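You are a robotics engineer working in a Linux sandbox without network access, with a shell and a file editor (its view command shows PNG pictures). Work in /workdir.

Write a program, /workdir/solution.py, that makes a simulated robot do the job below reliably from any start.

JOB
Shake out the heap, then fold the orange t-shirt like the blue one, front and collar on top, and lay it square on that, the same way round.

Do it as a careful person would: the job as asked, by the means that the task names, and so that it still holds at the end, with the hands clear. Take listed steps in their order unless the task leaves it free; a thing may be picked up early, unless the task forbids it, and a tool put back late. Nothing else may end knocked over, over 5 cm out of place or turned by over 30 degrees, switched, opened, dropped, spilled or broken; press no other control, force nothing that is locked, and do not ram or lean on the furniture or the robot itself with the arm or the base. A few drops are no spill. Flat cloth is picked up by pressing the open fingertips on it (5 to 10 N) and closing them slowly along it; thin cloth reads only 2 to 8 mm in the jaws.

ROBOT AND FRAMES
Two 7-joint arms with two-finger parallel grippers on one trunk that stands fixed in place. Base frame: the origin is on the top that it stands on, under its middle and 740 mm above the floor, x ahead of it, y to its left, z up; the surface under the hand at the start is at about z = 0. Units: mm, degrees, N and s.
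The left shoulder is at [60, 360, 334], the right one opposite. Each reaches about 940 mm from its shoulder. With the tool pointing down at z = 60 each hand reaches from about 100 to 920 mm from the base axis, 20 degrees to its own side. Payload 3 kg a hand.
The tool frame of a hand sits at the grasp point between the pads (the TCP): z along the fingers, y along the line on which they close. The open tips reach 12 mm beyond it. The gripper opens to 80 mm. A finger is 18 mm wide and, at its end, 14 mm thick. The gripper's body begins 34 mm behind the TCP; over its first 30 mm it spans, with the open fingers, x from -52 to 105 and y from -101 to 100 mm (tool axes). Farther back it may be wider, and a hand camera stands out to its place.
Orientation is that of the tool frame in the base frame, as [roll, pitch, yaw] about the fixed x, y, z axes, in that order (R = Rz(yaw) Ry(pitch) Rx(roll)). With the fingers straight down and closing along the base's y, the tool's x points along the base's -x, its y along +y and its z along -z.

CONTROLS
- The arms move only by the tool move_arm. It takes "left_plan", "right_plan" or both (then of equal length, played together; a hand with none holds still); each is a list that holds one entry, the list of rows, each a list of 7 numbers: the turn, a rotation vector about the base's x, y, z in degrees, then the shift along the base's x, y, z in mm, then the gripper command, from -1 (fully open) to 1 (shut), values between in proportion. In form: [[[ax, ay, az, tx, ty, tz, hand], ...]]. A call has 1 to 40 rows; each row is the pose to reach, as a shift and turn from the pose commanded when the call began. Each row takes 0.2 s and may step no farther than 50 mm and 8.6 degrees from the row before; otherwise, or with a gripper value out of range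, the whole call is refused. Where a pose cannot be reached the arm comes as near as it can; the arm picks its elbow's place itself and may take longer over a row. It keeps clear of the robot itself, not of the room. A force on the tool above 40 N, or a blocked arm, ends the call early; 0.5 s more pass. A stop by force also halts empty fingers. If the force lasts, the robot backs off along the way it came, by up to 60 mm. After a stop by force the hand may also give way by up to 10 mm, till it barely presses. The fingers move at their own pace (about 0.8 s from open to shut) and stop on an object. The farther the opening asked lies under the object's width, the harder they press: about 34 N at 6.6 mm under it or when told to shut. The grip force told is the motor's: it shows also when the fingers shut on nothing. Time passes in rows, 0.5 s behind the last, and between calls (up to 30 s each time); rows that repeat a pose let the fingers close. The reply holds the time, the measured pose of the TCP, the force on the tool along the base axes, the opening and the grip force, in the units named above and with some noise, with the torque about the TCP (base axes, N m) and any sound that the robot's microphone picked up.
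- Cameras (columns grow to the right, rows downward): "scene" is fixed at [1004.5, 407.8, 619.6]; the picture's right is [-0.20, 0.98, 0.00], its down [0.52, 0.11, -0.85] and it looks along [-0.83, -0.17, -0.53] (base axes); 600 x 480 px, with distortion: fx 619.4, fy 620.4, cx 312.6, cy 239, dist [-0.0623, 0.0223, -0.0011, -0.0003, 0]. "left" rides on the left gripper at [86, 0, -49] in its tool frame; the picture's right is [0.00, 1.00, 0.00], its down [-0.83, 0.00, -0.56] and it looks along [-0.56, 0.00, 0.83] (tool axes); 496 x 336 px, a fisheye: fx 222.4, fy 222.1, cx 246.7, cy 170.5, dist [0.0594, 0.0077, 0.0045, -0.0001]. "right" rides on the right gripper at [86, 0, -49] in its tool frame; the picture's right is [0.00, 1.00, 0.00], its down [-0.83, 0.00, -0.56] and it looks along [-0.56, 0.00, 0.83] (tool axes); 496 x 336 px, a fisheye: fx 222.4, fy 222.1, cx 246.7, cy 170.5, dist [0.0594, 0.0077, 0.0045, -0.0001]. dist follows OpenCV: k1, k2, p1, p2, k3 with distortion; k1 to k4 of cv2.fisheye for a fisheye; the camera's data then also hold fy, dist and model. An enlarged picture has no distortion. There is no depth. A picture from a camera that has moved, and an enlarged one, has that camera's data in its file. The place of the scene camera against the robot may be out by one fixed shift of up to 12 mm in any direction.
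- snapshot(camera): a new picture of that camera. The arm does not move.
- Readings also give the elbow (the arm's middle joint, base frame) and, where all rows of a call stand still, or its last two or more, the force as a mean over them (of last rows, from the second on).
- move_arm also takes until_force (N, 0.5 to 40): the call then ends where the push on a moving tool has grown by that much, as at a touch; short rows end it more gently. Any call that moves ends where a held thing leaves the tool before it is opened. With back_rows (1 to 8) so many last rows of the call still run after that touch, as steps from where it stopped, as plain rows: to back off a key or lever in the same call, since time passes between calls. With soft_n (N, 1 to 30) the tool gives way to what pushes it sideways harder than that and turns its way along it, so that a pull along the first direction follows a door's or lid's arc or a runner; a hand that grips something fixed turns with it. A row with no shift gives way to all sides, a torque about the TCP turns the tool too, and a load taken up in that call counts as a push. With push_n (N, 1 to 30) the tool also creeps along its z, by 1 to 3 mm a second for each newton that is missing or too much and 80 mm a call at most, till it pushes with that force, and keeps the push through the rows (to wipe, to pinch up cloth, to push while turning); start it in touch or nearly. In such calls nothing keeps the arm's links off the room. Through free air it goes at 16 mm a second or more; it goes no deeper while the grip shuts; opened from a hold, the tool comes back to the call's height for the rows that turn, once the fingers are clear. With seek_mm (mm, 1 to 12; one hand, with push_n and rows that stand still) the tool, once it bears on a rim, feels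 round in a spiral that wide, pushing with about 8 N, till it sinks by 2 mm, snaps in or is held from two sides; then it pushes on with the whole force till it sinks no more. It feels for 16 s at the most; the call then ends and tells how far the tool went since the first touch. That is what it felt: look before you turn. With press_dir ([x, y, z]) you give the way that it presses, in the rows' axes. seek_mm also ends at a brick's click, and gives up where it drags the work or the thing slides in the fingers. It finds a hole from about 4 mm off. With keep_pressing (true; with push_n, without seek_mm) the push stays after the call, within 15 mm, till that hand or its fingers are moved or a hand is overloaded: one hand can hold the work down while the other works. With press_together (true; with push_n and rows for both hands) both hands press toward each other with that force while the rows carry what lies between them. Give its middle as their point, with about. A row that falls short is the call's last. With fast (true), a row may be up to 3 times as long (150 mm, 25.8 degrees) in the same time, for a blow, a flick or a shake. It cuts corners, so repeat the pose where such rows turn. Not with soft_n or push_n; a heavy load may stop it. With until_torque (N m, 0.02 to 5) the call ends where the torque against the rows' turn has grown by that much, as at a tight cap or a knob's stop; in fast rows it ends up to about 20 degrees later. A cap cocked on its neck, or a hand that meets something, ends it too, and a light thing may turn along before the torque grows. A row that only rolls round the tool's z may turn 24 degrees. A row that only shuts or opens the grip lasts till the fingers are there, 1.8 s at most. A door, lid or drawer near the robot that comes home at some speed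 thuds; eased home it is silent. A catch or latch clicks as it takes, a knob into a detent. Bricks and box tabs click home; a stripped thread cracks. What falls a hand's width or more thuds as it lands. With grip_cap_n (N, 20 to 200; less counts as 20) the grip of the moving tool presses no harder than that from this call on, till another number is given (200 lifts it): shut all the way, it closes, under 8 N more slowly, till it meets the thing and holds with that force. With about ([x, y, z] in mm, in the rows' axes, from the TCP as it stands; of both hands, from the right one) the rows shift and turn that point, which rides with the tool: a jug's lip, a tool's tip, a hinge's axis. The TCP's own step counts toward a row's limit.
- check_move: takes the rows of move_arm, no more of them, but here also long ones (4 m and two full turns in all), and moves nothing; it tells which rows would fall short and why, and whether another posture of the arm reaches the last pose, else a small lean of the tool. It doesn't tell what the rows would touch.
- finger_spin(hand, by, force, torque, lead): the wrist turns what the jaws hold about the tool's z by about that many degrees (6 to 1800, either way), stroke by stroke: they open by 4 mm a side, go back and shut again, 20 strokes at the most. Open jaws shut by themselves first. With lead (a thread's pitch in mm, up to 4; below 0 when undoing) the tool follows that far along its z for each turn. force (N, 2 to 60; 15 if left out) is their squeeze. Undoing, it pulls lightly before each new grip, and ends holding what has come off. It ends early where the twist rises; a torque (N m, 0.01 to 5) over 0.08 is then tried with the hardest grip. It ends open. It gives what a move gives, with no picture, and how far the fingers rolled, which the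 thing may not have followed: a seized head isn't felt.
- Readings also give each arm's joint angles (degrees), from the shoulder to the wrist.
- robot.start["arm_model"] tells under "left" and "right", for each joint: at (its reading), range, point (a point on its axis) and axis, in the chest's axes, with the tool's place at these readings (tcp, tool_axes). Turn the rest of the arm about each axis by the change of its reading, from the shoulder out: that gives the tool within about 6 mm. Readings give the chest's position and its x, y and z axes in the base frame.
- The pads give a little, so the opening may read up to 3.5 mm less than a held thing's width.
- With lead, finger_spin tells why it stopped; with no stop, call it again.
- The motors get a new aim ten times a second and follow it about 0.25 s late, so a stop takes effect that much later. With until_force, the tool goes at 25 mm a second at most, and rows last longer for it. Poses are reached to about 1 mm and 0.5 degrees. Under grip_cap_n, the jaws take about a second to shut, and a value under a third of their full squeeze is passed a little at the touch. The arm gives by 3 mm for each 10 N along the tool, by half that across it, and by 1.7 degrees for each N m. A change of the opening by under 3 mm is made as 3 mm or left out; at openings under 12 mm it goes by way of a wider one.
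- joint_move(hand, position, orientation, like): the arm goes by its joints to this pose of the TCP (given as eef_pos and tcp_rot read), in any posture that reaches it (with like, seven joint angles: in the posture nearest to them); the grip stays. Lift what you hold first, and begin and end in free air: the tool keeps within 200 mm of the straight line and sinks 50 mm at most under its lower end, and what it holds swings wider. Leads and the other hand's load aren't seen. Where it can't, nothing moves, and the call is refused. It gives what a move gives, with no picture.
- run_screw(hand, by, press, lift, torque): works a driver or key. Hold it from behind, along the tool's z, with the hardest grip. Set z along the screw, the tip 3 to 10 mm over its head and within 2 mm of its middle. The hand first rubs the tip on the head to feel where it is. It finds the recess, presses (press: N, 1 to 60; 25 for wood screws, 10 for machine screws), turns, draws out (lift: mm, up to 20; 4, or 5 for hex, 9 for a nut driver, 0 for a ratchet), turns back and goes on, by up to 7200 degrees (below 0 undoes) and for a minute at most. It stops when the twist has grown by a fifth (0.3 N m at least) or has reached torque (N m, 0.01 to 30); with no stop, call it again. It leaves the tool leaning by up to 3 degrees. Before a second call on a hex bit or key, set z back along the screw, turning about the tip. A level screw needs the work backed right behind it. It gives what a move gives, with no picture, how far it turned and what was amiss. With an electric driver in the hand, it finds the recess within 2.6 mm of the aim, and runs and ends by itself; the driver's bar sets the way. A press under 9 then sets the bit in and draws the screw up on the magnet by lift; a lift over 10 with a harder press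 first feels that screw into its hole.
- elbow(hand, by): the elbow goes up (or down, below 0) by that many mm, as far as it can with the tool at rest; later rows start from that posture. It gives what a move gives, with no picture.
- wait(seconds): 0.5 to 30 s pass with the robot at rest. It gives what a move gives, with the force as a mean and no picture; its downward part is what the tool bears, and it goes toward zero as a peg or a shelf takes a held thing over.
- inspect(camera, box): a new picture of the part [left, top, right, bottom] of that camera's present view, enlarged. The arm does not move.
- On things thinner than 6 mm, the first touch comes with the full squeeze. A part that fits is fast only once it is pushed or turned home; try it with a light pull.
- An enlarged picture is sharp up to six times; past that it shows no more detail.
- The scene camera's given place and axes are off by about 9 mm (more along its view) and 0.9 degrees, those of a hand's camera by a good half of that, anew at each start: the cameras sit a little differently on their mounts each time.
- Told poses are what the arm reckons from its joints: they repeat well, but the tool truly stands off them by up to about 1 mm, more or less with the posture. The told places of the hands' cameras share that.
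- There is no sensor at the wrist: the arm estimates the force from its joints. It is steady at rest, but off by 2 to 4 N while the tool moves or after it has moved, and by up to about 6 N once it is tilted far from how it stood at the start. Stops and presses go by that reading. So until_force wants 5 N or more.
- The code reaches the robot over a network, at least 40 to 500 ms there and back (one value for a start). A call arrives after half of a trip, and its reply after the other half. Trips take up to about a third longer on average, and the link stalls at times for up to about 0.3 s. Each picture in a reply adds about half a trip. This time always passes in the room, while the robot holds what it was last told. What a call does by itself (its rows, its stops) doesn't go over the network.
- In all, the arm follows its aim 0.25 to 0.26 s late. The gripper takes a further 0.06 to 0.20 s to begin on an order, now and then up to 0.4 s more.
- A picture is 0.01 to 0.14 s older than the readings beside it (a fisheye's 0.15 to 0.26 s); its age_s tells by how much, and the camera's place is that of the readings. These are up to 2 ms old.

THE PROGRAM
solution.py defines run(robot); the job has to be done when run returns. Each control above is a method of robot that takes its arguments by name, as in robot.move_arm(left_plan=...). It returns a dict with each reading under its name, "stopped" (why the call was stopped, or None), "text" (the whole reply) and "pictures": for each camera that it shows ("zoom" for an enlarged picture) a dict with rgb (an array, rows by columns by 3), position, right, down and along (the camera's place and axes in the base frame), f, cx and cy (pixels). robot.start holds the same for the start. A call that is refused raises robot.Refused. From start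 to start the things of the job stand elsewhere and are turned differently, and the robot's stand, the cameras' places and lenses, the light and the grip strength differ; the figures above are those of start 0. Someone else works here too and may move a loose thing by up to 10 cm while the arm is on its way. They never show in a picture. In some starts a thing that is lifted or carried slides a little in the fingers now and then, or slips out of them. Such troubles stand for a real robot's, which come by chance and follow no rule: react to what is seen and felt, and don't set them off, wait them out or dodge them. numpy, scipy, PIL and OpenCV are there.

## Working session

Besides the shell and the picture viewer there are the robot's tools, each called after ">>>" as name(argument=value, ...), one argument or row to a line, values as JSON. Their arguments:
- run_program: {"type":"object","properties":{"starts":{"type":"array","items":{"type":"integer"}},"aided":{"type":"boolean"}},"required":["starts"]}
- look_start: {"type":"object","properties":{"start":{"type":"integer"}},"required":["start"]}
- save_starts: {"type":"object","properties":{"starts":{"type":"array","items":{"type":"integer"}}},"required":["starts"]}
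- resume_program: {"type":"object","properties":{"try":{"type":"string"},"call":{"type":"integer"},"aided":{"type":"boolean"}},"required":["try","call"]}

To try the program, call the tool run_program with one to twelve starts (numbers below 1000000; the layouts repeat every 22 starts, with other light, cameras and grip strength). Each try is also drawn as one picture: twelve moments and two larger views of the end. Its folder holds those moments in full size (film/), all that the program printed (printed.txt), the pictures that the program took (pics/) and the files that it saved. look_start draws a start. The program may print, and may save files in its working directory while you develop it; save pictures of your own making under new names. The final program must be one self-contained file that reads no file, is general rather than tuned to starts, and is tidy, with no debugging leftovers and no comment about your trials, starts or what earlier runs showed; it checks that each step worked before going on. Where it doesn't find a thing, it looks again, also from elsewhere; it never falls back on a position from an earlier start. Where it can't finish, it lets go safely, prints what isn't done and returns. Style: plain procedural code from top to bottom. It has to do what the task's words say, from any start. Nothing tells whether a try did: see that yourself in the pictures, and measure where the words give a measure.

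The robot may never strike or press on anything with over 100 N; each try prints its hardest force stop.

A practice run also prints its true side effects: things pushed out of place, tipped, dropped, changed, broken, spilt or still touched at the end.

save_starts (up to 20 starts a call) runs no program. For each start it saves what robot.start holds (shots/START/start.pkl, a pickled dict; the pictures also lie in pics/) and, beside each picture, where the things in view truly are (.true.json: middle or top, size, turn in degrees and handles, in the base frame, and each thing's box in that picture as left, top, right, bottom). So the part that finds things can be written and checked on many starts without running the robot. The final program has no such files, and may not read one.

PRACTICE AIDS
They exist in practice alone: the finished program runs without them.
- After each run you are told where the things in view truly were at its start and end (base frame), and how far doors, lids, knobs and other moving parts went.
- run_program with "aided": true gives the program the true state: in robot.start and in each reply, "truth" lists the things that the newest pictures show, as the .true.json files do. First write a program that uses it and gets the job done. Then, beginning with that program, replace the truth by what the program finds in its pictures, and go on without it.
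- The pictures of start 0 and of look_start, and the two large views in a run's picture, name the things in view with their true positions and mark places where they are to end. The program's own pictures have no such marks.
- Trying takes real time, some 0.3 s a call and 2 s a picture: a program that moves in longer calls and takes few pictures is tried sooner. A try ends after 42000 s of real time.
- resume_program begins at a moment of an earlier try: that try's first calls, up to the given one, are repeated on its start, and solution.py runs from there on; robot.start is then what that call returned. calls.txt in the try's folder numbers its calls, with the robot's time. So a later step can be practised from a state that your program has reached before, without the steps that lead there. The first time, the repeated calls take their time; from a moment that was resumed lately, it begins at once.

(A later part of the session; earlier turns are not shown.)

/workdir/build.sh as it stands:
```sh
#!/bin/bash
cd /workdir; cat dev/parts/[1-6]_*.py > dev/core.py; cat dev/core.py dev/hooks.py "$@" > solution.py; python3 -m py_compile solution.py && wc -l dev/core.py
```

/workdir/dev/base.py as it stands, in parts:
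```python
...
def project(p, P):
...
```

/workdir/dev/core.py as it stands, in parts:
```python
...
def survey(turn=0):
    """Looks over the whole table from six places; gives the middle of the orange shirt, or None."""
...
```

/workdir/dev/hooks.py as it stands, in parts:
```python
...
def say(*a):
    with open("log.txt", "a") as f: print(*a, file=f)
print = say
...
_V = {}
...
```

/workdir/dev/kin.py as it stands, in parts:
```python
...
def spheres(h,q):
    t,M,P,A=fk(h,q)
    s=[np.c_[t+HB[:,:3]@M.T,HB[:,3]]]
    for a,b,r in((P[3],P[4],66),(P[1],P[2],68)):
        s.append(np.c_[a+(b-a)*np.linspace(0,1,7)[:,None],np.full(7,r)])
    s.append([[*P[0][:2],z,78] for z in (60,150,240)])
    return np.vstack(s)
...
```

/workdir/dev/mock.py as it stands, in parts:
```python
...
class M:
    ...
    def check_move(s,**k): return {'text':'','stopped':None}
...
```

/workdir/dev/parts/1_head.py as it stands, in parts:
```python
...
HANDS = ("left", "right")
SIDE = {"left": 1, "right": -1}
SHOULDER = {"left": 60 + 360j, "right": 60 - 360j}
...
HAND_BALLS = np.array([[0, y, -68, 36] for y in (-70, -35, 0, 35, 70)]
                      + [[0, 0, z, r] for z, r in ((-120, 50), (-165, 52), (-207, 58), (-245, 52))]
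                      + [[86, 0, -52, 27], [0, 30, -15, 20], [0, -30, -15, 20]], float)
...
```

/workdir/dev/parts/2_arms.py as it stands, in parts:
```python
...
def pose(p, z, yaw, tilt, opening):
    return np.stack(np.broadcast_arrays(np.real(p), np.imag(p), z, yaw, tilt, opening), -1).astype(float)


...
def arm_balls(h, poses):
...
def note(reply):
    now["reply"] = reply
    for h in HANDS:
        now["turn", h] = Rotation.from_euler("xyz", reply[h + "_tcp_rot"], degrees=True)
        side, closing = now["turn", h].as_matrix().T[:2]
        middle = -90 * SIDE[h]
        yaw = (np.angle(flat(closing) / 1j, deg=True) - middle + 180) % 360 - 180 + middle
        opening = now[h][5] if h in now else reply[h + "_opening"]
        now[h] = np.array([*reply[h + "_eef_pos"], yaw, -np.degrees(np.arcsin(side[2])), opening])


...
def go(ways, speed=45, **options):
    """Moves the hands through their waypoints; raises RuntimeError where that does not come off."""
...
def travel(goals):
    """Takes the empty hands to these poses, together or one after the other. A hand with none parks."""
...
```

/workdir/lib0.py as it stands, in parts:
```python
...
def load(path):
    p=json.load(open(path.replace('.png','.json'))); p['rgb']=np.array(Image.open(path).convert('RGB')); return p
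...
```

```bash
cd /workdir
cat > dev/mock2.py <<'E'
import sys,os,pickle,json,numpy as np,cv2,shutil
from scipy.spatial.transform import Rotation as Rot
sys.path.insert(0,'/workdir/dev'); sys.path.insert(0,'/workdir'); import kin, cal
L=int(sys.argv[1]); FACE=int(sys.argv[2]) if len(sys.argv)>2 else 0
d=f'/tmp/mock/{L}_{FACE}'; shutil.rmtree(d,ignore_errors=True); os.makedirs(d); os.chdir(d); os.environ['MOCKDIR']=d; os.environ['LIMIT']='450'
G={}; exec(compile(open('/workdir/solution.py').read(),'solution.py','exec'),G)
SC=pickle.load(open('/workdir/dev/scenes.pkl','rb'))[L]
place,mirrored,flat,unit=G['place'],G['mirrored'],G['flat'],G['unit']
class Refused(Exception): pass
C={'poly':SC['heap']+np.exp(1j*np.arange(14)*np.pi/7)*np.tile([105,80],7),'daisy':None}
def dense(p): return np.concatenate([np.linspace(a,b,12) for a,b in zip(p,np.roll(p,-1))])
class M:
    Refused=Refused
    def __init__(s,i):
        s.start=pickle.load(open(f'/workdir/shots/{i}/start.pkl','rb'))
        s.r=dict(s.start); s.r['pictures']={}; s.q={h:s.start[h+'_joint angles'] for h in ('left','right')}; s.n=0; s.sv=cal.survey(i); s.worst=[999,999]
    def move_arm(s,left_plan=None,right_plan=None,fast=False,**kw):
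        n=None; Q={}; s.n+=1; bad=''
        assert not(fast and 'push_n' in kw)
        for h,p in (('left',left_plan),('right',right_plan)):
            if p is None: continue
            json.dumps([p,fast,kw])
            a=np.array(p[0]); assert 1<=len(a)<=40 and a.shape[1]==7 and n in (None,len(a)); n=len(a)
            assert np.abs(a[:,6]).max()<=1,a[:,6]
            b=np.vstack([np.zeros(7),a]); k=3 if fast else 1
            assert np.linalg.norm(np.diff(b[:,3:6],axis=0),axis=1).max()<=50*k,'step'
            R=Rot.from_rotvec(b[:,:3],degrees=True)
            assert np.degrees((R[1:]*R[:-1].inv()).magnitude()).max()<=8.6*k,'turn'
            Q[h]=[]; R0=Rot.from_euler('xyz',s.r[h+'_tcp_rot'],degrees=True)
            for i in range(n):
                s.q[h],e,ea,mg=kin.ik(h,np.array(s.r[h+'_eef_pos'])+a[i,3:6],(R[i+1]*R0).as_matrix(),s.q[h],9); Q[h].append(s.q[h])
                if e>3 or ea>2: bad=f' REACH {h} row {i} {np.round(np.array(s.r[h+"_eef_pos"])+a[i,3:6])} e={e:.0f} {ea:.0f} q={np.round(s.q[h])}'
            s.r[h+'_eef_pos']=[round(float(v),1) for v in np.array(s.r[h+'_eef_pos'])+a[-1,3:6]]
            if 'push_n' in kw: s.r[h+'_eef_pos'][2]-=7
            s.r[h+'_tcp_rot']=list((R[-1]*Rot.from_euler('xyz',s.r[h+'_tcp_rot'],degrees=True)).as_euler('xyz',degrees=True))
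            s.r[h+'_opening']=max(4,40*(1-a[-1,6]))
        g=gp=999
        for i in range(n):
            sp=[kin.spheres(h,Q[h][i] if h in Q else s.q[h]) for h in ('left','right')]
            g=min(g,kin.gap(*sp)); gp=min(gp,kin.gap(sp[0],kin.POLE),kin.gap(sp[1],kin.POLE))
        if bad or g<5 or gp<10: G['say'](f'!! call {s.n} gap {g:.0f} pole {gp:.0f}',bad)
        s.r['time']=round(s.r['time']+.2*n+.8,1); s.r['stopped']=None
        return dict(s.r)
    def wait(s,seconds): s.r['time']+=seconds+.3; return dict(s.r)
    def snapshot(s,camera):
        s.r['time']+=.4
        for k,(h,p) in enumerate(s.sv):
            if h==camera: s.sv.pop(k); return {'pictures':{camera:p}}
        p=dict(s.start['pictures'][camera]); R=Rot.from_euler('xyz',s.r[camera+'_tcp_rot'],degrees=True)
        p['position']=list(np.array(s.r[camera+'_eef_pos'])+R.apply([86,0,-49]));p['right']=R.apply([0,1,0]);p['down']=R.apply([-.828,0,-.561]);p['along']=R.apply([-.561,0,.828])
        from lib0 import project
        q=G['corrected']({**p,'hand':camera})
        im=np.zeros_like(p['rgb']); im[:]=(130,90,55)
        def fill(poly,z,c):
            u,v,_=project(q,G['in_space'](poly,z)); cv2.fillPoly(im,[(np.c_[u,v]*16).astype('i4')],c,cv2.LINE_8,4)
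        fill(dense(place(SC['pile'],mirrored(G['FOLDED']))),35,(55,75,95))
        P=dense(C['poly']); fill(P,G['height'](P)+4,(150,78,48))
        if C['daisy'] is not None: P=C['daisy']+43*np.exp(1j*np.arange(20)*np.pi/10); fill(P,G['height'](P)+4,(160,150,135))
        p['rgb']=im
        return {'pictures':{camera:p}}
lg=G['let_go']
def let_go(hands,toward,opening,stroke=0,climb=0):
    now,scene=G['now'],G['scene']; P=[flat(now[h]) for h in hands]; m=np.mean(P); caller=sys._getframe(1); name=caller.f_code.co_name; v=caller.f_locals
    S=dense(mirrored(G['SHIRT'])); C['daisy']=None
    if name=='hang_and_lay':
        a=v['away'][v['k']]; laid=v['laid'][v['k']]
        if len(hands)==1: C['poly']=place((m,a),np.array([-15+12j,-15-12j,300-80j,min(laid,395)-50j,340+10j,350+70j]))
        elif v['drop']<330:
            fr=(m+a*(min(laid,270)-372),-a); C['poly']=place(fr,np.minimum(S.real,min(laid,270)-362)+1j*S.imag); C['chir']=FACE
            if FACE: C['daisy']=place(fr,-150)
        else:
            fr=(m+a*(laid-15),a); C['poly']=place(fr,np.maximum(S.real,-laid-15)+1j*np.clip(S.imag,-176,176)); C['fr']=fr
            good=v['cost'].__name__=='fold_cost'; natural=((P[0]-P[1])/a).imag>0
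            if good!=natural: C['daisy']=place(fr,-145)
    elif name=='fold_sleeve':
        q=G['local'](C['fr'],C['poly']); lim=86+np.maximum(-q.real-150,0)*.25; s=v['side']; C['poly']=place(C['fr'],q.real+1j*s*np.minimum(q.imag*s,lim))
    else:
        fr=v['target'] if name=='fold_in_half' else scene['pile']; C['poly']=place(fr,mirrored([88,97+48j,82+84j,-96+82j,-96])); C['daisy']=place(fr,-48)
    lg(hands,toward,opening,stroke,climb)
G['let_go']=let_go
G['run'](M(L)); print(open('log.txt').read())
E
time python3 dev/mock2.py 0 0
```

```text
Traceback (most recent call last):
  File "solution.py", line 1170, in run
    try: _run(robot)
         ~~~~^^^^^^^
  File "solution.py", line 1087, in run
    done = advance()
  File "solution.py", line 1114, in g
    r = f(*a, **k)
  File "solution.py", line 1060, in advance
    scene["shirt"] = survey(now["dice"].uniform(-12, 12) if scene else 0)
                     ~~~~~~^^^^^^^^^^^^^^^^^^^^^^^^^^^^^^^^^^^^^^^^^^^^^^
  File "solution.py", line 1115, in g
    if after: after(r, *a, **k)
              ~~~~~^^^^^^^^^^^^
  File "solution.py", line 1151, in <lambda>
    _wrap("survey", lambda r, *a: say("survey", _t(), r, "pile" in scene and (_f(scene["pile"]), round(scene["pile_top"]), scene["table"][1].round().tolist(), scene["camera_error"].round(1).tolist())))
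                                  ~~~^^^^^^^^^^^^^^^^^^^^^^^^^^^^^^^^^^^^^^^^^^^^^^^^^^^^^^^^^^^^^^^^^^^^^^^^^^^^^^^^^^^^^^^^^^^^^^^^^^^^^^^^^^^^^^^^^^^^^^^^^^^^^^^^^^^^^^^^^^^^^^^^^^^^^^^^^^^^^^^^^^^
  File "solution.py", line 1105, in say
    with open("log.txt", "a") as f: print(*a, file=f)
                                    ~~~~~^^^^^^^^^^^^
TypeError: say() got an unexpected keyword argument 'file'

During handling of the above exception, another exception occurred:

Traceback (most recent call last):
  File "/workdir/dev/mock2.py", line 81, in <module>
    G['run'](M(L)); print(open('log.txt').read())
    ~~~~~~~~^^^^^^
  File "solution.py", line 1171, in run
    except Exception: say(traceback.format_exc()[-900:])
                      ~~~^^^^^^^^^^^^^^^^^^^^^^^^^^^^^^^
  File "solution.py", line 1105, in say
    with open("log.txt", "a") as f: print(*a, file=f)
                                    ~~~~~^^^^^^^^^^^^
TypeError: say() got an unexpected keyword argument 'file'

real	0m4.544s
user	0m4.585s
sys	0m0.331s
```

```bash
cd /workdir; sed -i 's/as f: print(\*a, file=f)/as f: f.write(" ".join(map(str, a)) + "\\n")/' dev/hooks.py; ./build.sh; time python3 dev/mock2.py 0 0;  python3 dev/mock2.py 3 1
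```

```text
1096 dev/core.py
survey t=9 (394.31658348457347+243.5668103448276j) ('(534,-1)@-134', 41, [646.0, 257.0, 257.0, 525.0], [[5.2, -1.2, 9.9, -0.4, -0.2, -0.3], [3.6, -1.3, -7.2, -0.0, 0.3, 0.4]])
   pile (534,-0)@-134
L1 t=13 real=4 call=None step=None mid (396,242) area 26 print 0 whole True
   fit (305,384)@163 all 0.14 hem 0.00 top 0.25 shoulders 0.18
   pinch t=21 l[355, 330, 17, -90, 0] op 4
!! call 9 gap 320 pole -14 
!! call 10 gap 334 pole 3 
!! call 11 gap 220 pole -13 
   release t=31 l[345, -69, 22, -90, 0] op 4
L2 t=35 real=5 call=None step=heap mid (408,136) area 35 print 0 whole True
   fit (460,-108)@-98 all 0.20 hem 0.36 top 0.03 shoulders 0.00
   pinch t=42 l[470, 288, 17, -105, 0] op 4
   release t=52 l[411, -125, 22, -90, 0] op 4
L3 t=56 real=6 call=None step=tip mid (470,83) area 35 print 0 whole True
   fit (528,-161)@-96 all 0.19 hem 0.34 top 0.03 shoulders 0.00
   pinch t=63 l[531, 240, 17, -111, 0] op 4 r[391, -119, 17, 69, 0] op 4
   release t=72 l[528, 213, 22, -89, 0] op 4 r[538, -182, 22, 91, 0] op 4
L4 t=76 real=6 call=None step=ends mid (414,13) area 90 print 0 whole True
   fit (634,18)@1 all 0.71 hem 1.00 top 0.48 shoulders 0.00
   pinch t=84 l[295, 136, 17, -89, 0] op 4 r[300, -115, 17, 91, 0] op 4
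   release t=92 l[213, 90, 22, -72, 0] op 4 r[292, -154, 22, 108, 0] op 4
L5 t=96 real=7 call=None step=hem mid (352,1) area 83 print 0 whole True
   fit (494,47)@18 all 0.56 hem 0.00 top 0.77 shoulders 1.00
   pinch t=103 l[350, 160, 17, -162, 0] op 4
   release t=105 l[376, 65, 30, -162, 0] op 4
   pinch t=115 r[444, -129, 17, 18, 0] op 4
   release t=117 r[410, -36, 46, 18, 0] op 4
L6 t=121 real=8 call=None step=sleeves in mid (346,-1) area 53 print 0 whole True
   widths [[88, 86, 86], [88, 90, 90]] (494,47)@17
   pinch t=129 l[437, 104, 17, -73, 10] op 4 r[480, -33, 58, 107, 10] op 4
   pile (535,-1)@-134
   release t=138 l[446, 11, 81, -44, 10] op 4 r[550, -89, 81, 136, 10] op 4
L7 t=143 real=9 call=None step=folded mid (536,1) area 32 print 5975 whole True
   folded ('(-1,1)@-1', 2) size 197 174
The orange t-shirt lies folded on the blue one.
end t=143 real=9

survey t=9 (181.8733318505338+153.87789145907473j) ('(393,16)@-119', 41, [449.0, 257.0, 257.0, 431.0], [[7.4, 1.0, -2.3, 0.0, -0.2, 0.1], [1.3, 5.5, -8.1, -0.2, -0.6, -0.8]])
   pile (393,16)@-120
L1 t=13 real=4 call=None step=None mid (190,154) area 26 print 0 whole True
   fit (97,296)@164 all 0.14 hem 0.00 top 0.25 shoulders 0.18
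   pinch t=21 l[151, 72, 17, -105, 0] op 4
   release t=30 l[304, -219, 22, -90, 0] op 4
L2 t=35 real=5 call=None step=heap mid (330,-6) area 35 print 0 whole True
   fit (424,-237)@-87 all 0.20 hem 0.35 top 0.03 shoulders 0.00
   pinch t=44 l[362, 153, 21, -90, 0] op 4
   release t=53 l[328, -189, 22, -90, 0] op 4
L3 t=57 real=6 call=None step=tip mid (335,26) area 35 print 0 whole True
   fit (451,-196)@-82 all 0.20 hem 0.36 top 0.03 shoulders 0.00
   pinch t=65 l[354, 192, 17, -96, 0] op 4 r[311, -188, 17, 84, 0] op 4
   release t=73 l[433, 229, 22, -74, 0] op 4 r[539, -151, 22, 106, 0] op 4
L4 t=77 real=6 call=None step=ends mid (363,12) area 85 print 5956 whole True
   fit (582,67)@16 all 0.60 hem 1.00 top 0.28 shoulders 0.00
   pinch t=85 l[226, 98, 17, -74, 0] op 4 r[297, -145, 17, 106, 0] op 4
step broken off: no room for the move
   put_down t=88 l[186, 180, 470, 10, 0] op 4 r[442, 225, 470, 190, 0] op 4 []
L5 t=96 real=7 call=None step=ends mid (363,11) area 85 print 5962 whole True
   fit (582,66)@16 all 0.60 hem 1.00 top 0.27 shoulders 0.00
   pinch t=104 l[225, 96, 17, -74, 0] op 4 r[293, -144, 17, 106, 0] op 4
step broken off: no room for the move
   put_down t=106 l[211, 188, 473, 1, 0] op 4 r[466, 194, 473, 181, 0] op 4 []
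L6 t=115 real=8 call=None step=ends mid (363,11) area 85 print 5981 whole True
   fit (582,66)@16 all 0.60 hem 1.00 top 0.28 shoulders 0.00
   pinch t=122 l[226, 98, 17, -74, 0] op 4 r[296, -146, 17, 106, 0] op 4
step broken off: no room for the move
   put_down t=126 l[413, -235, 470, -191, 0] op 4 r[158, -185, 470, -11, 0] op 4 []
while letting go: no room for the move
L7 t=130 real=9 call=None step=ends mid (363,12) area 85 print 6044 whole True
   fit (582,67)@16 all 0.60 hem 1.00 top 0.28 shoulders 0.00
   pinch t=139 l[226, 98, 17, -74, 0] op 4 r[295, -147, 17, 106, 0] op 4
!! call 61 gap 26 pole -75 
   release t=148 l[474, 49, 63, -197, 0] op 4 r[224, 123, 22, -17, 0] op 4
!! call 62 gap 40 pole -78 
!! call 63 gap 17 pole -50 
L8 t=153 real=10 call=None step=hem mid (326,6) area 72 print 5969 whole True
   fit (288,-118)@-107 all 0.50 hem 0.00 top 0.76 shoulders 1.00
!! call 66 gap 202 pole 9 
!! call 67 gap 194 pole -5 
   pinch t=163 l[164, 33, 17, -14, 0] op 4 r[483, -45, 28, 166, 0] op 4
   release t=172 l[546, 109, 22, -115, 0] op 4 r[389, -232, 22, 65, 0] op 4
L9 t=176 real=11 call=None step=sleeves mid (356,-12) area 88 print 5975 whole True
   fit (558,-104)@-25 all 0.64 hem 1.00 top 0.35 shoulders 0.00
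   pinch t=184 l[307, 151, 17, -115, 0] op 4 r[201, -78, 17, 65, 0] op 4
!! call 79 gap 44 pole -84 
   release t=192 l[459, 96, 54, -191, 0] op 4 r[205, 143, 22, -11, 0] op 4
!! call 80 gap 39 pole -90 
!! call 81 gap 13 pole -63 
L10 t=197 real=12 call=None step=hem mid (313,17) area 83 print 5975 whole True
   fit (285,-128)@-101 all 0.55 hem 0.00 top 0.77 shoulders 1.00
   pinch t=206 r[269, -98, 17, 90, 0] op 4
   release t=215 r[320, 223, 22, 90, 0] op 4
L11 t=220 real=12 call=None step=tip mid (316,7) area 35 print 0 whole True
   fit (261,-152)@-79 all 0.20 hem 0.24 top 0.09 shoulders 0.16
   pinch t=227 l[304, 226, 17, -97, -12] op 4 r[260, -155, 17, 83, -4] op 4
   release t=235 l[398, 291, 22, -59, 0] op 4 r[599, -50, 22, 121, 0] op 4
L12 t=240 real=13 call=None step=ends mid (389,51) area 83 print 6038 whole True
   fit (585,172)@31 all 0.59 hem 1.00 top 0.26 shoulders 0.00
   pinch t=249 l[234, 111, 17, -59, 0] op 4 r[364, -106, 17, 121, 0] op 4
!! call 106 gap 42 pole -78 
   release t=257 l[214, -129, 22, 15, 0] op 4 r[464, -61, 47, 195, 0] op 4
!! call 107 gap 39 pole -84 
!! call 108 gap 21 pole -54 
L13 t=262 real=14 call=None step=hem mid (311,8) area 84 print 6012 whole True
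   fit (271,153)@105 all 0.56 hem 0.00 top 0.76 shoulders 1.00
   pinch t=271 l[267, 128, 17, -90, 0] op 4
   release t=280 l[325, 238, 22, -90, -2] op 4
L14 t=284 real=15 call=None step=tip mid (291,26) area 35 print 0 whole True
   fit (202,260)@91 all 0.20 hem 0.36 top 0.03 shoulders 0.00
   pinch t=292 l[306, 246, 17, -104, -20] op 4 r[211, -126, 17, 76, -6] op 4
step broken off: no room for the move
   put_down t=292 l[306, 246, 17, -104, -20] op 4 r[211, -126, 17, 76, -6] op 4 []
L15 t=300 real=15 call=None step=tip mid (291,26) area 35 print 0 whole True
   fit (310,-142)@-112 all 0.19 hem 0.24 top 0.07 shoulders 0.10
   pinch t=308 l[306, 244, 17, -104, -20] op 4 r[214, -128, 17, 76, -6] op 4
!! call 131 gap 146 pole 9 
!! call 132 gap 214 pole 9 
   release t=316 l[644, -5, 22, -140, 0] op 4 r[343, -261, 22, 40, 0] op 4
L16 t=320 real=16 call=None step=ends mid (401,-35) area 80 print 5450 whole True
   fit (558,-210)@-50 all 0.64 hem 1.00 top 0.35 shoulders 0.00
!! call 138 gap 111 pole -3 
!! call 139 gap 111 pole -5 
   pinch t=330 l[440, 126, 17, -140, 0] op 4 r[244, -38, 17, 40, 0] op 4
step broken off: no room for the move
   put_down t=333 l[452, -213, 470, -187, 0] op 4 r[193, -180, 470, -7, 0] op 4 []
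L17 t=344 real=17 call=None step=ends mid (401,-35) area 80 print 5431 whole True
   fit (558,-210)@-50 all 0.64 hem 1.00 top 0.35 shoulders 0.00
   pinch t=354 l[436, 127, 17, -140, 0] op 4 r[244, -37, 17, 40, 0] op 4
step broken off: no room for the move
   put_down t=358 l[144, 184, 470, 13, 0] op 4 r[396, 242, 470, 193, 0] op 4 []
while letting go: no room for the move
L18 t=367 real=18 call=None step=ends mid (401,-35) area 80 print 5400 whole True
   fit (558,-210)@-50 all 0.64 hem 1.00 top 0.35 shoulders 0.00
   pinch t=377 l[440, 126, 17, -140, 0] op 4 r[244, -37, 17, 40, 0] op 4
step broken off: no room for the move
   put_down t=380 l[350, -273, 470, -196, 0] op 4 r[99, -199, 470, -16, 0] op 4 []
while letting go: no room for the move
L19 t=389 real=19 call=None step=ends mid (401,-35) area 80 print 5375 whole True
   fit (558,-210)@-50 all 0.64 hem 1.00 top 0.35 shoulders 0.00
   pinch t=399 l[437, 128, 17, -139, 0] op 4 r[244, -37, 17, 41, 0] op 4
!! call 167 gap 49 pole -53 
   release t=408 l[185, -63, 22, 11, 0] op 4 r[440, -14, 63, 191, 0] op 4
!! call 168 gap 57 pole -65 
!! call 169 gap 45 pole -28 
L20 t=413 real=21 call=None step=hem mid (298,37) area 69 print 5962 whole True
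   fit (274,160)@101 all 0.48 hem 0.00 top 0.76 shoulders 1.00
   pinch t=421 l[256, 130, 17, -90, 0] op 4
   release t=431 l[326, -181, 22, -90, 0] op 4
L21 t=435 real=21 call=None step=tip mid (323,34) area 35 print 0 whole True
   fit (447,-183)@-80 all 0.20 hem 0.35 top 0.03 shoulders 0.00
   pinch t=442 l[334, 200, 17, -95, 0] op 4 r[303, -182, 17, 85, 0] op 4
   release t=450 l[390, 275, 22, -61, 0] op 4 r[584, -68, 22, 119, 0] op 4
Traceback (most recent call last):
  File "solution.py", line 1170, in run
    try: _run(robot)
         ~~~~^^^^^^^
  File "solution.py", line 1087, in run
    done = advance()
  File "solution.py", line 1113, in g
    if before: before(*a, **k)
               ~~~~~~^^^^^^^^^
  File "solution.py", line 1160, in _before_adv
    if now["reply"]["time"] - now["robot"].start["time"] > LIMIT: raise SystemError("dev time limit")
                                                                  ^^^^^^^^^^^^^^^^^^^^^^^^^^^^^^^^^^^
SystemError: dev time limit

end t=452 real=22

real	0m8.883s
user	0m8.859s
sys	0m0.545s
```

```bash
cd /workdir; cat > dev/x1.py <<'E'


def run(robot):
    scene.clear(); now.clear(); now.update(robot=robot, dice=np.random.default_rng(0)); note(robot.start)
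    _V["e"] = 1e9
    def rep(tag, hs):
        for h in hs:
            r = now["reply"]; m = arm_balls(h, now[h])[0][len(HAND_BALLS)]
            tw = SIDE[h] * (np.angle(flat(now[h]) - SHOULDER[h], deg=True) - now[h][3]) - 45
            say(tag, h, now[h][:5].round().astype(int).tolist(), "tw", round(tw), "elbow-model", (r.get(h + "_elbow") - m).round().astype(int).tolist(), "q", np.round(r[h + "_joint angles"]).astype(int).tolist())
    try:
        travel({})
        for yaw in (90, 45, 10, -20, -45, -60, 0, 90, 150, 200, 235, 250, 150):
            travel({"right": pose(480 - 150j, 220, yaw, 0, 80)}); rep("yaw", ["right"])
        for p, z, yaw in ((300 - 200j, 300, 90), (300 - 200j, 130, 90), (300 - 200j, 60, 90), (200 - 130j, 130, 90), (200 - 130j, 40, 90), (200 - 130j, 40, 60), (200 - 130j, 470, 90), (300 - 100j, 470, 90), (480 - 150j, 220, 90)):
            go({"right": pose(p, z, yaw, 0, 80)}, 100); rep("near", ["right"])
        for yaw in (60, 30, 0, -15):
            travel({"right": pose(260 + 40j, 200, yaw, 0, 80)}); rep("front", ["right"])
        say(robot.check_move(right_plan=[[[0, 0, 0, 0, 0, 50, -1], [0, 0, 0, 900, 0, 50, -1]]]))
        travel({})
        rep("park", HANDS)
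    except Exception:
        say(traceback.format_exc()[-900:])
E
./build.sh dev/x1.py; python3 dev/mock2.py 0 0 | cut -c1-200
```

```text
1096 dev/core.py
Traceback (most recent call last):
  File "solution.py", line 1184, in run
    travel({})
    ~~~~~~^^^^
  File "solution.py", line 238, in travel
    return go(together, 120)
  File "solution.py", line 210, in go
    note(now["robot"].move_arm(**plans, **options, fast=speed > 50))
         ~~~~~~~~~~~~~~~~~~~~~^^^^^^^^^^^^^^^^^^^^^^^^^^^^^^^^^^^^^
  File "/workdir/dev/mock2.py", line 24, in move_arm
    assert np.abs(a[:,6]).max()<=1,a[:,6]
           ^^^^^^^^^^^^^^^^^^^^^^^
AssertionError: [-1.00166667 -1.00083333 -1.         -1.         -1.         -1.        ]
```

```bash
cd /workdir; sed -i 's/opening = now\[h\]\[5\] if h in now else reply\[h + "_opening"\]/opening = now[h][5] if h in now else 80/' dev/parts/2_arms.py; ./build.sh dev/x1.py; python3 dev/mock2.py 0 0 | cut -c1-200 | grep -v "^yaw\|^near\|^front"
```

```text
1096 dev/core.py
Traceback (most recent call last):
  File "solution.py", line 1186, in run
    travel({"right": pose(480 - 150j, 220, yaw, 0, 80)}); rep("yaw", ["right"])
    ~~~~~~^^^^^^^^^^^^^^^^^^^^^^^^^^^^^^^^^^^^^^^^^^^^^^
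  File "solution.py", line 247, in travel
    go({h: arc(h, now[h], goals[h])}, 120)
    ~~^^^^^^^^^^^^^^^^^^^^^^^^^^^^^^^^^^^^
  File "solution.py", line 202, in go
    raise RuntimeError("no room for the move")
RuntimeError: no room for the move
```

```bash
cd /workdir; sed -i 's/(90, 45, 10, -20, -45, -60, 0, 90, 150, 200, 235, 250, 150)/(90, 45, 10, -20, -50, -75, 0, 90, 150, 190, 210, 225, 150)/' dev/x1.py; ./build.sh dev/x1.py; python3 dev/mock2.py 0 0 | cut -c1-200 | grep -v "^yaw\|^near\|^front"
```

```text
1096 dev/core.py
Traceback (most recent call last):
  File "solution.py", line 1191, in run
    say(robot.check_move(right_plan=[[[0, 0, 0, 0, 0, 50, -1], [0, 0, 0, 900, 0, 50, -1]]]))
        ^^^^^^^^^^^^^^^^
AttributeError: 'M' object has no attribute 'check_move'
```

>>> run_program(
  starts=[0],
  aided=true,
)

```text
start 0: the program ran to its end; ended at 42 s after 29 calls; force stops 0; side effects: none; picture: runs/018_start0/film.png
truly, at the start (base frame, mm): orange t-shirt middle [400.0, 246.0, 33.0], its own corners (two of the hem, then the upper outer ends) [[334.0, 166.0, 3.0], [413.0, 207.0, 1.0], [496.0, 218.0, 4.0], [322.0, 308.0, 1.0]], the middle of its top edge [459.0, 328.0, 11.0], 23% lying open; folded blue t-shirt middle [537.0, -4.0, 30.0], turned 136.0 degrees; folded yellow t-shirt middle [536.0, -12.0, 10.0], turned 133.0 degrees
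truly, at the end (base frame, mm): orange t-shirt middle [400.0, 246.0, 33.0], its own corners (two of the hem, then the upper outer ends) [[334.0, 166.0, 3.0], [413.0, 207.0, 1.0], [496.0, 218.0, 4.0], [322.0, 308.0, 1.0]], the middle of its top edge [459.0, 328.0, 11.0], 23% lying open
```

```bash
cd /workdir; d=$(ls -d runs/* | tail -1); cut -c1-600 $d/log.txt
```

```text
yaw right [481, -150, 220, 90, -1] tw 18 elbow-model [4, -2, -1] q [35, -4, -9, 141, -2, 43, -62]
yaw right [480, -150, 220, 45, 1] tw -27 elbow-model [3, -1, -1] q [33, -4, -6, 142, -1, 41, -18]
yaw right [479, -150, 219, 10, 0] tw -62 elbow-model [3, -1, 0] q [31, -4, -5, 141, 0, 42, 17]
yaw right [481, -151, 220, -20, 0] tw -91 elbow-model [2, 0, 0] q [30, -4, -3, 141, 0, 42, 46]
yaw right [480, -150, 220, -50, 0] tw -122 elbow-model [2, 0, 0] q [28, -4, -2, 141, 0, 42, 77]
yaw right [479, -150, 220, -75, 0] tw -147 elbow-model [2, 1, 0] q [27, -4, 0, 141, 0, 42, 102]
yaw right [480, -150, 220, 1, 0] tw -71 elbow-model [2, 0, 0] q [29, -4, -2, 141, 0, 42, 26]
yaw right [480, -150, 220, 90, 0] tw 19 elbow-model [2, -1, -1] q [31, -4, -4, 141, 0, 42, -64]
yaw right [480, -150, 220, 150, 0] tw 78 elbow-model [2, -1, 0] q [32, -4, -6, 141, 0, 43, -123]
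yaw right [480, -150, 220, 190, 0] tw 119 elbow-model [2, -1, -1] q [33, -4, -7, 142, -1, 42, -163]
yaw right [480, -150, 220, 210, 0] tw 139 elbow-model [2, -2, -1] q [34, -4, -7, 141, 0, 42, -183]
yaw right [480, -149, 220, 225, 0] tw 153 elbow-model [2, -2, 0] q [34, -4, -8, 141, -1, 43, -198]
yaw right [479, -150, 220, 149, 0] tw 78 elbow-model [2, 0, -1] q [31, -4, -4, 142, -1, 42, -122]
near right [300, -201, 300, 90, 0] tw 11 elbow-model [-19, 29, -2] q [26, -49, 8, 165, 6, 63, -62]
near right [300, -199, 131, 90, -14] tw 12 elbow-model [-20, 28, -2] q [17, -16, 23, 170, -8, 35, -45]
near right [300, -200, 60, 90, -10] tw 12 elbow-model [16, -16, -2] q [6, 3, 24, 169, -38, 16, -24]
near right [201, -129, 130, 90, -14] tw -14 elbow-model [-46, 27, -5] q [36, -19, 30, 171, 6, 38, -31]
near right [200, -130, 40, 90, -12] tw -14 elbow-model [39, -19, -4] q [23, 8, 29, 168, -39, 18, 1]
near right [199, -130, 40, 60, -10] tw -44 elbow-model [33, -16, -4] q [21, 8, 30, 170, -24, 14, 16]
near right [199, -130, 470, 90, 0] tw -13 elbow-model [-74, 58, -9] q [37, -55, 13, 142, 11, 92, -45]
near right [300, -100, 471, 90, 0] tw -2 elbow-model [-32, 32, -2] q [33, -38, 10, 133, 6, 84, -49]
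near right [480, -151, 220, 90, 0] tw 19 elbow-model [2, 1, -1] q [26, -4, 1, 141, 0, 43, -64]
front right [262, 41, 199, 60, 0] tw -48 elbow-model [-9, 7, -1] q [41, -5, 23, 146, 3, 39, 1]
front right [260, 40, 200, 30, 0] tw -79 elbow-model [-11, 8, -1] q [39, -5, 25, 146, 4, 39, 31]
front right [260, 40, 200, 0, 0] tw -108 elbow-model [-11, 8, -1] q [37, -5, 27, 146, 4, 39, 60]
front right [260, 40, 200, -15, 0] tw -124 elbow-model [-12, 8, 0] q [36, -6, 28, 146, 4, 39, 76]
{'stopped': None, 'text': 'right hand would fall short: row 2 (row 2: the arm is stretched; short by 411.0 mm and 0.0 degrees; no clear posture reaches the last pose from here)', 'right hand would fall short': 'row 2 (row 2: the arm is stretched; short by 411.0 mm and 0.0 degrees; no clear posture reaches the last pose from here)', 'truth': [{'name': 'orange t-shirt', 'centre': [400.0, 246.0, 33.0], 'corners': [[457.0, 334.0, 3.0], [311.0, 322.0, 10.0], [360.0, 144.0, 7.0], [495.0, 205.0, 14.0]], 'top_z': 117.0, 'own_corners': [[334.0, 166.0, 3.0], [413.0, 207.0, 1.0], [496.0, 218.0, 4.0], [32
park left [430, 400, 320, -45, 0] tw 6 elbow-model [1, -1, 0] q [-6, -30, 0, 151, 0, 60, -51]
park right [430, -400, 320, 46, 0] tw 7 elbow-model [-3, -65, -6] q [15, -32, -20, 150, -12, 61, -42]
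```

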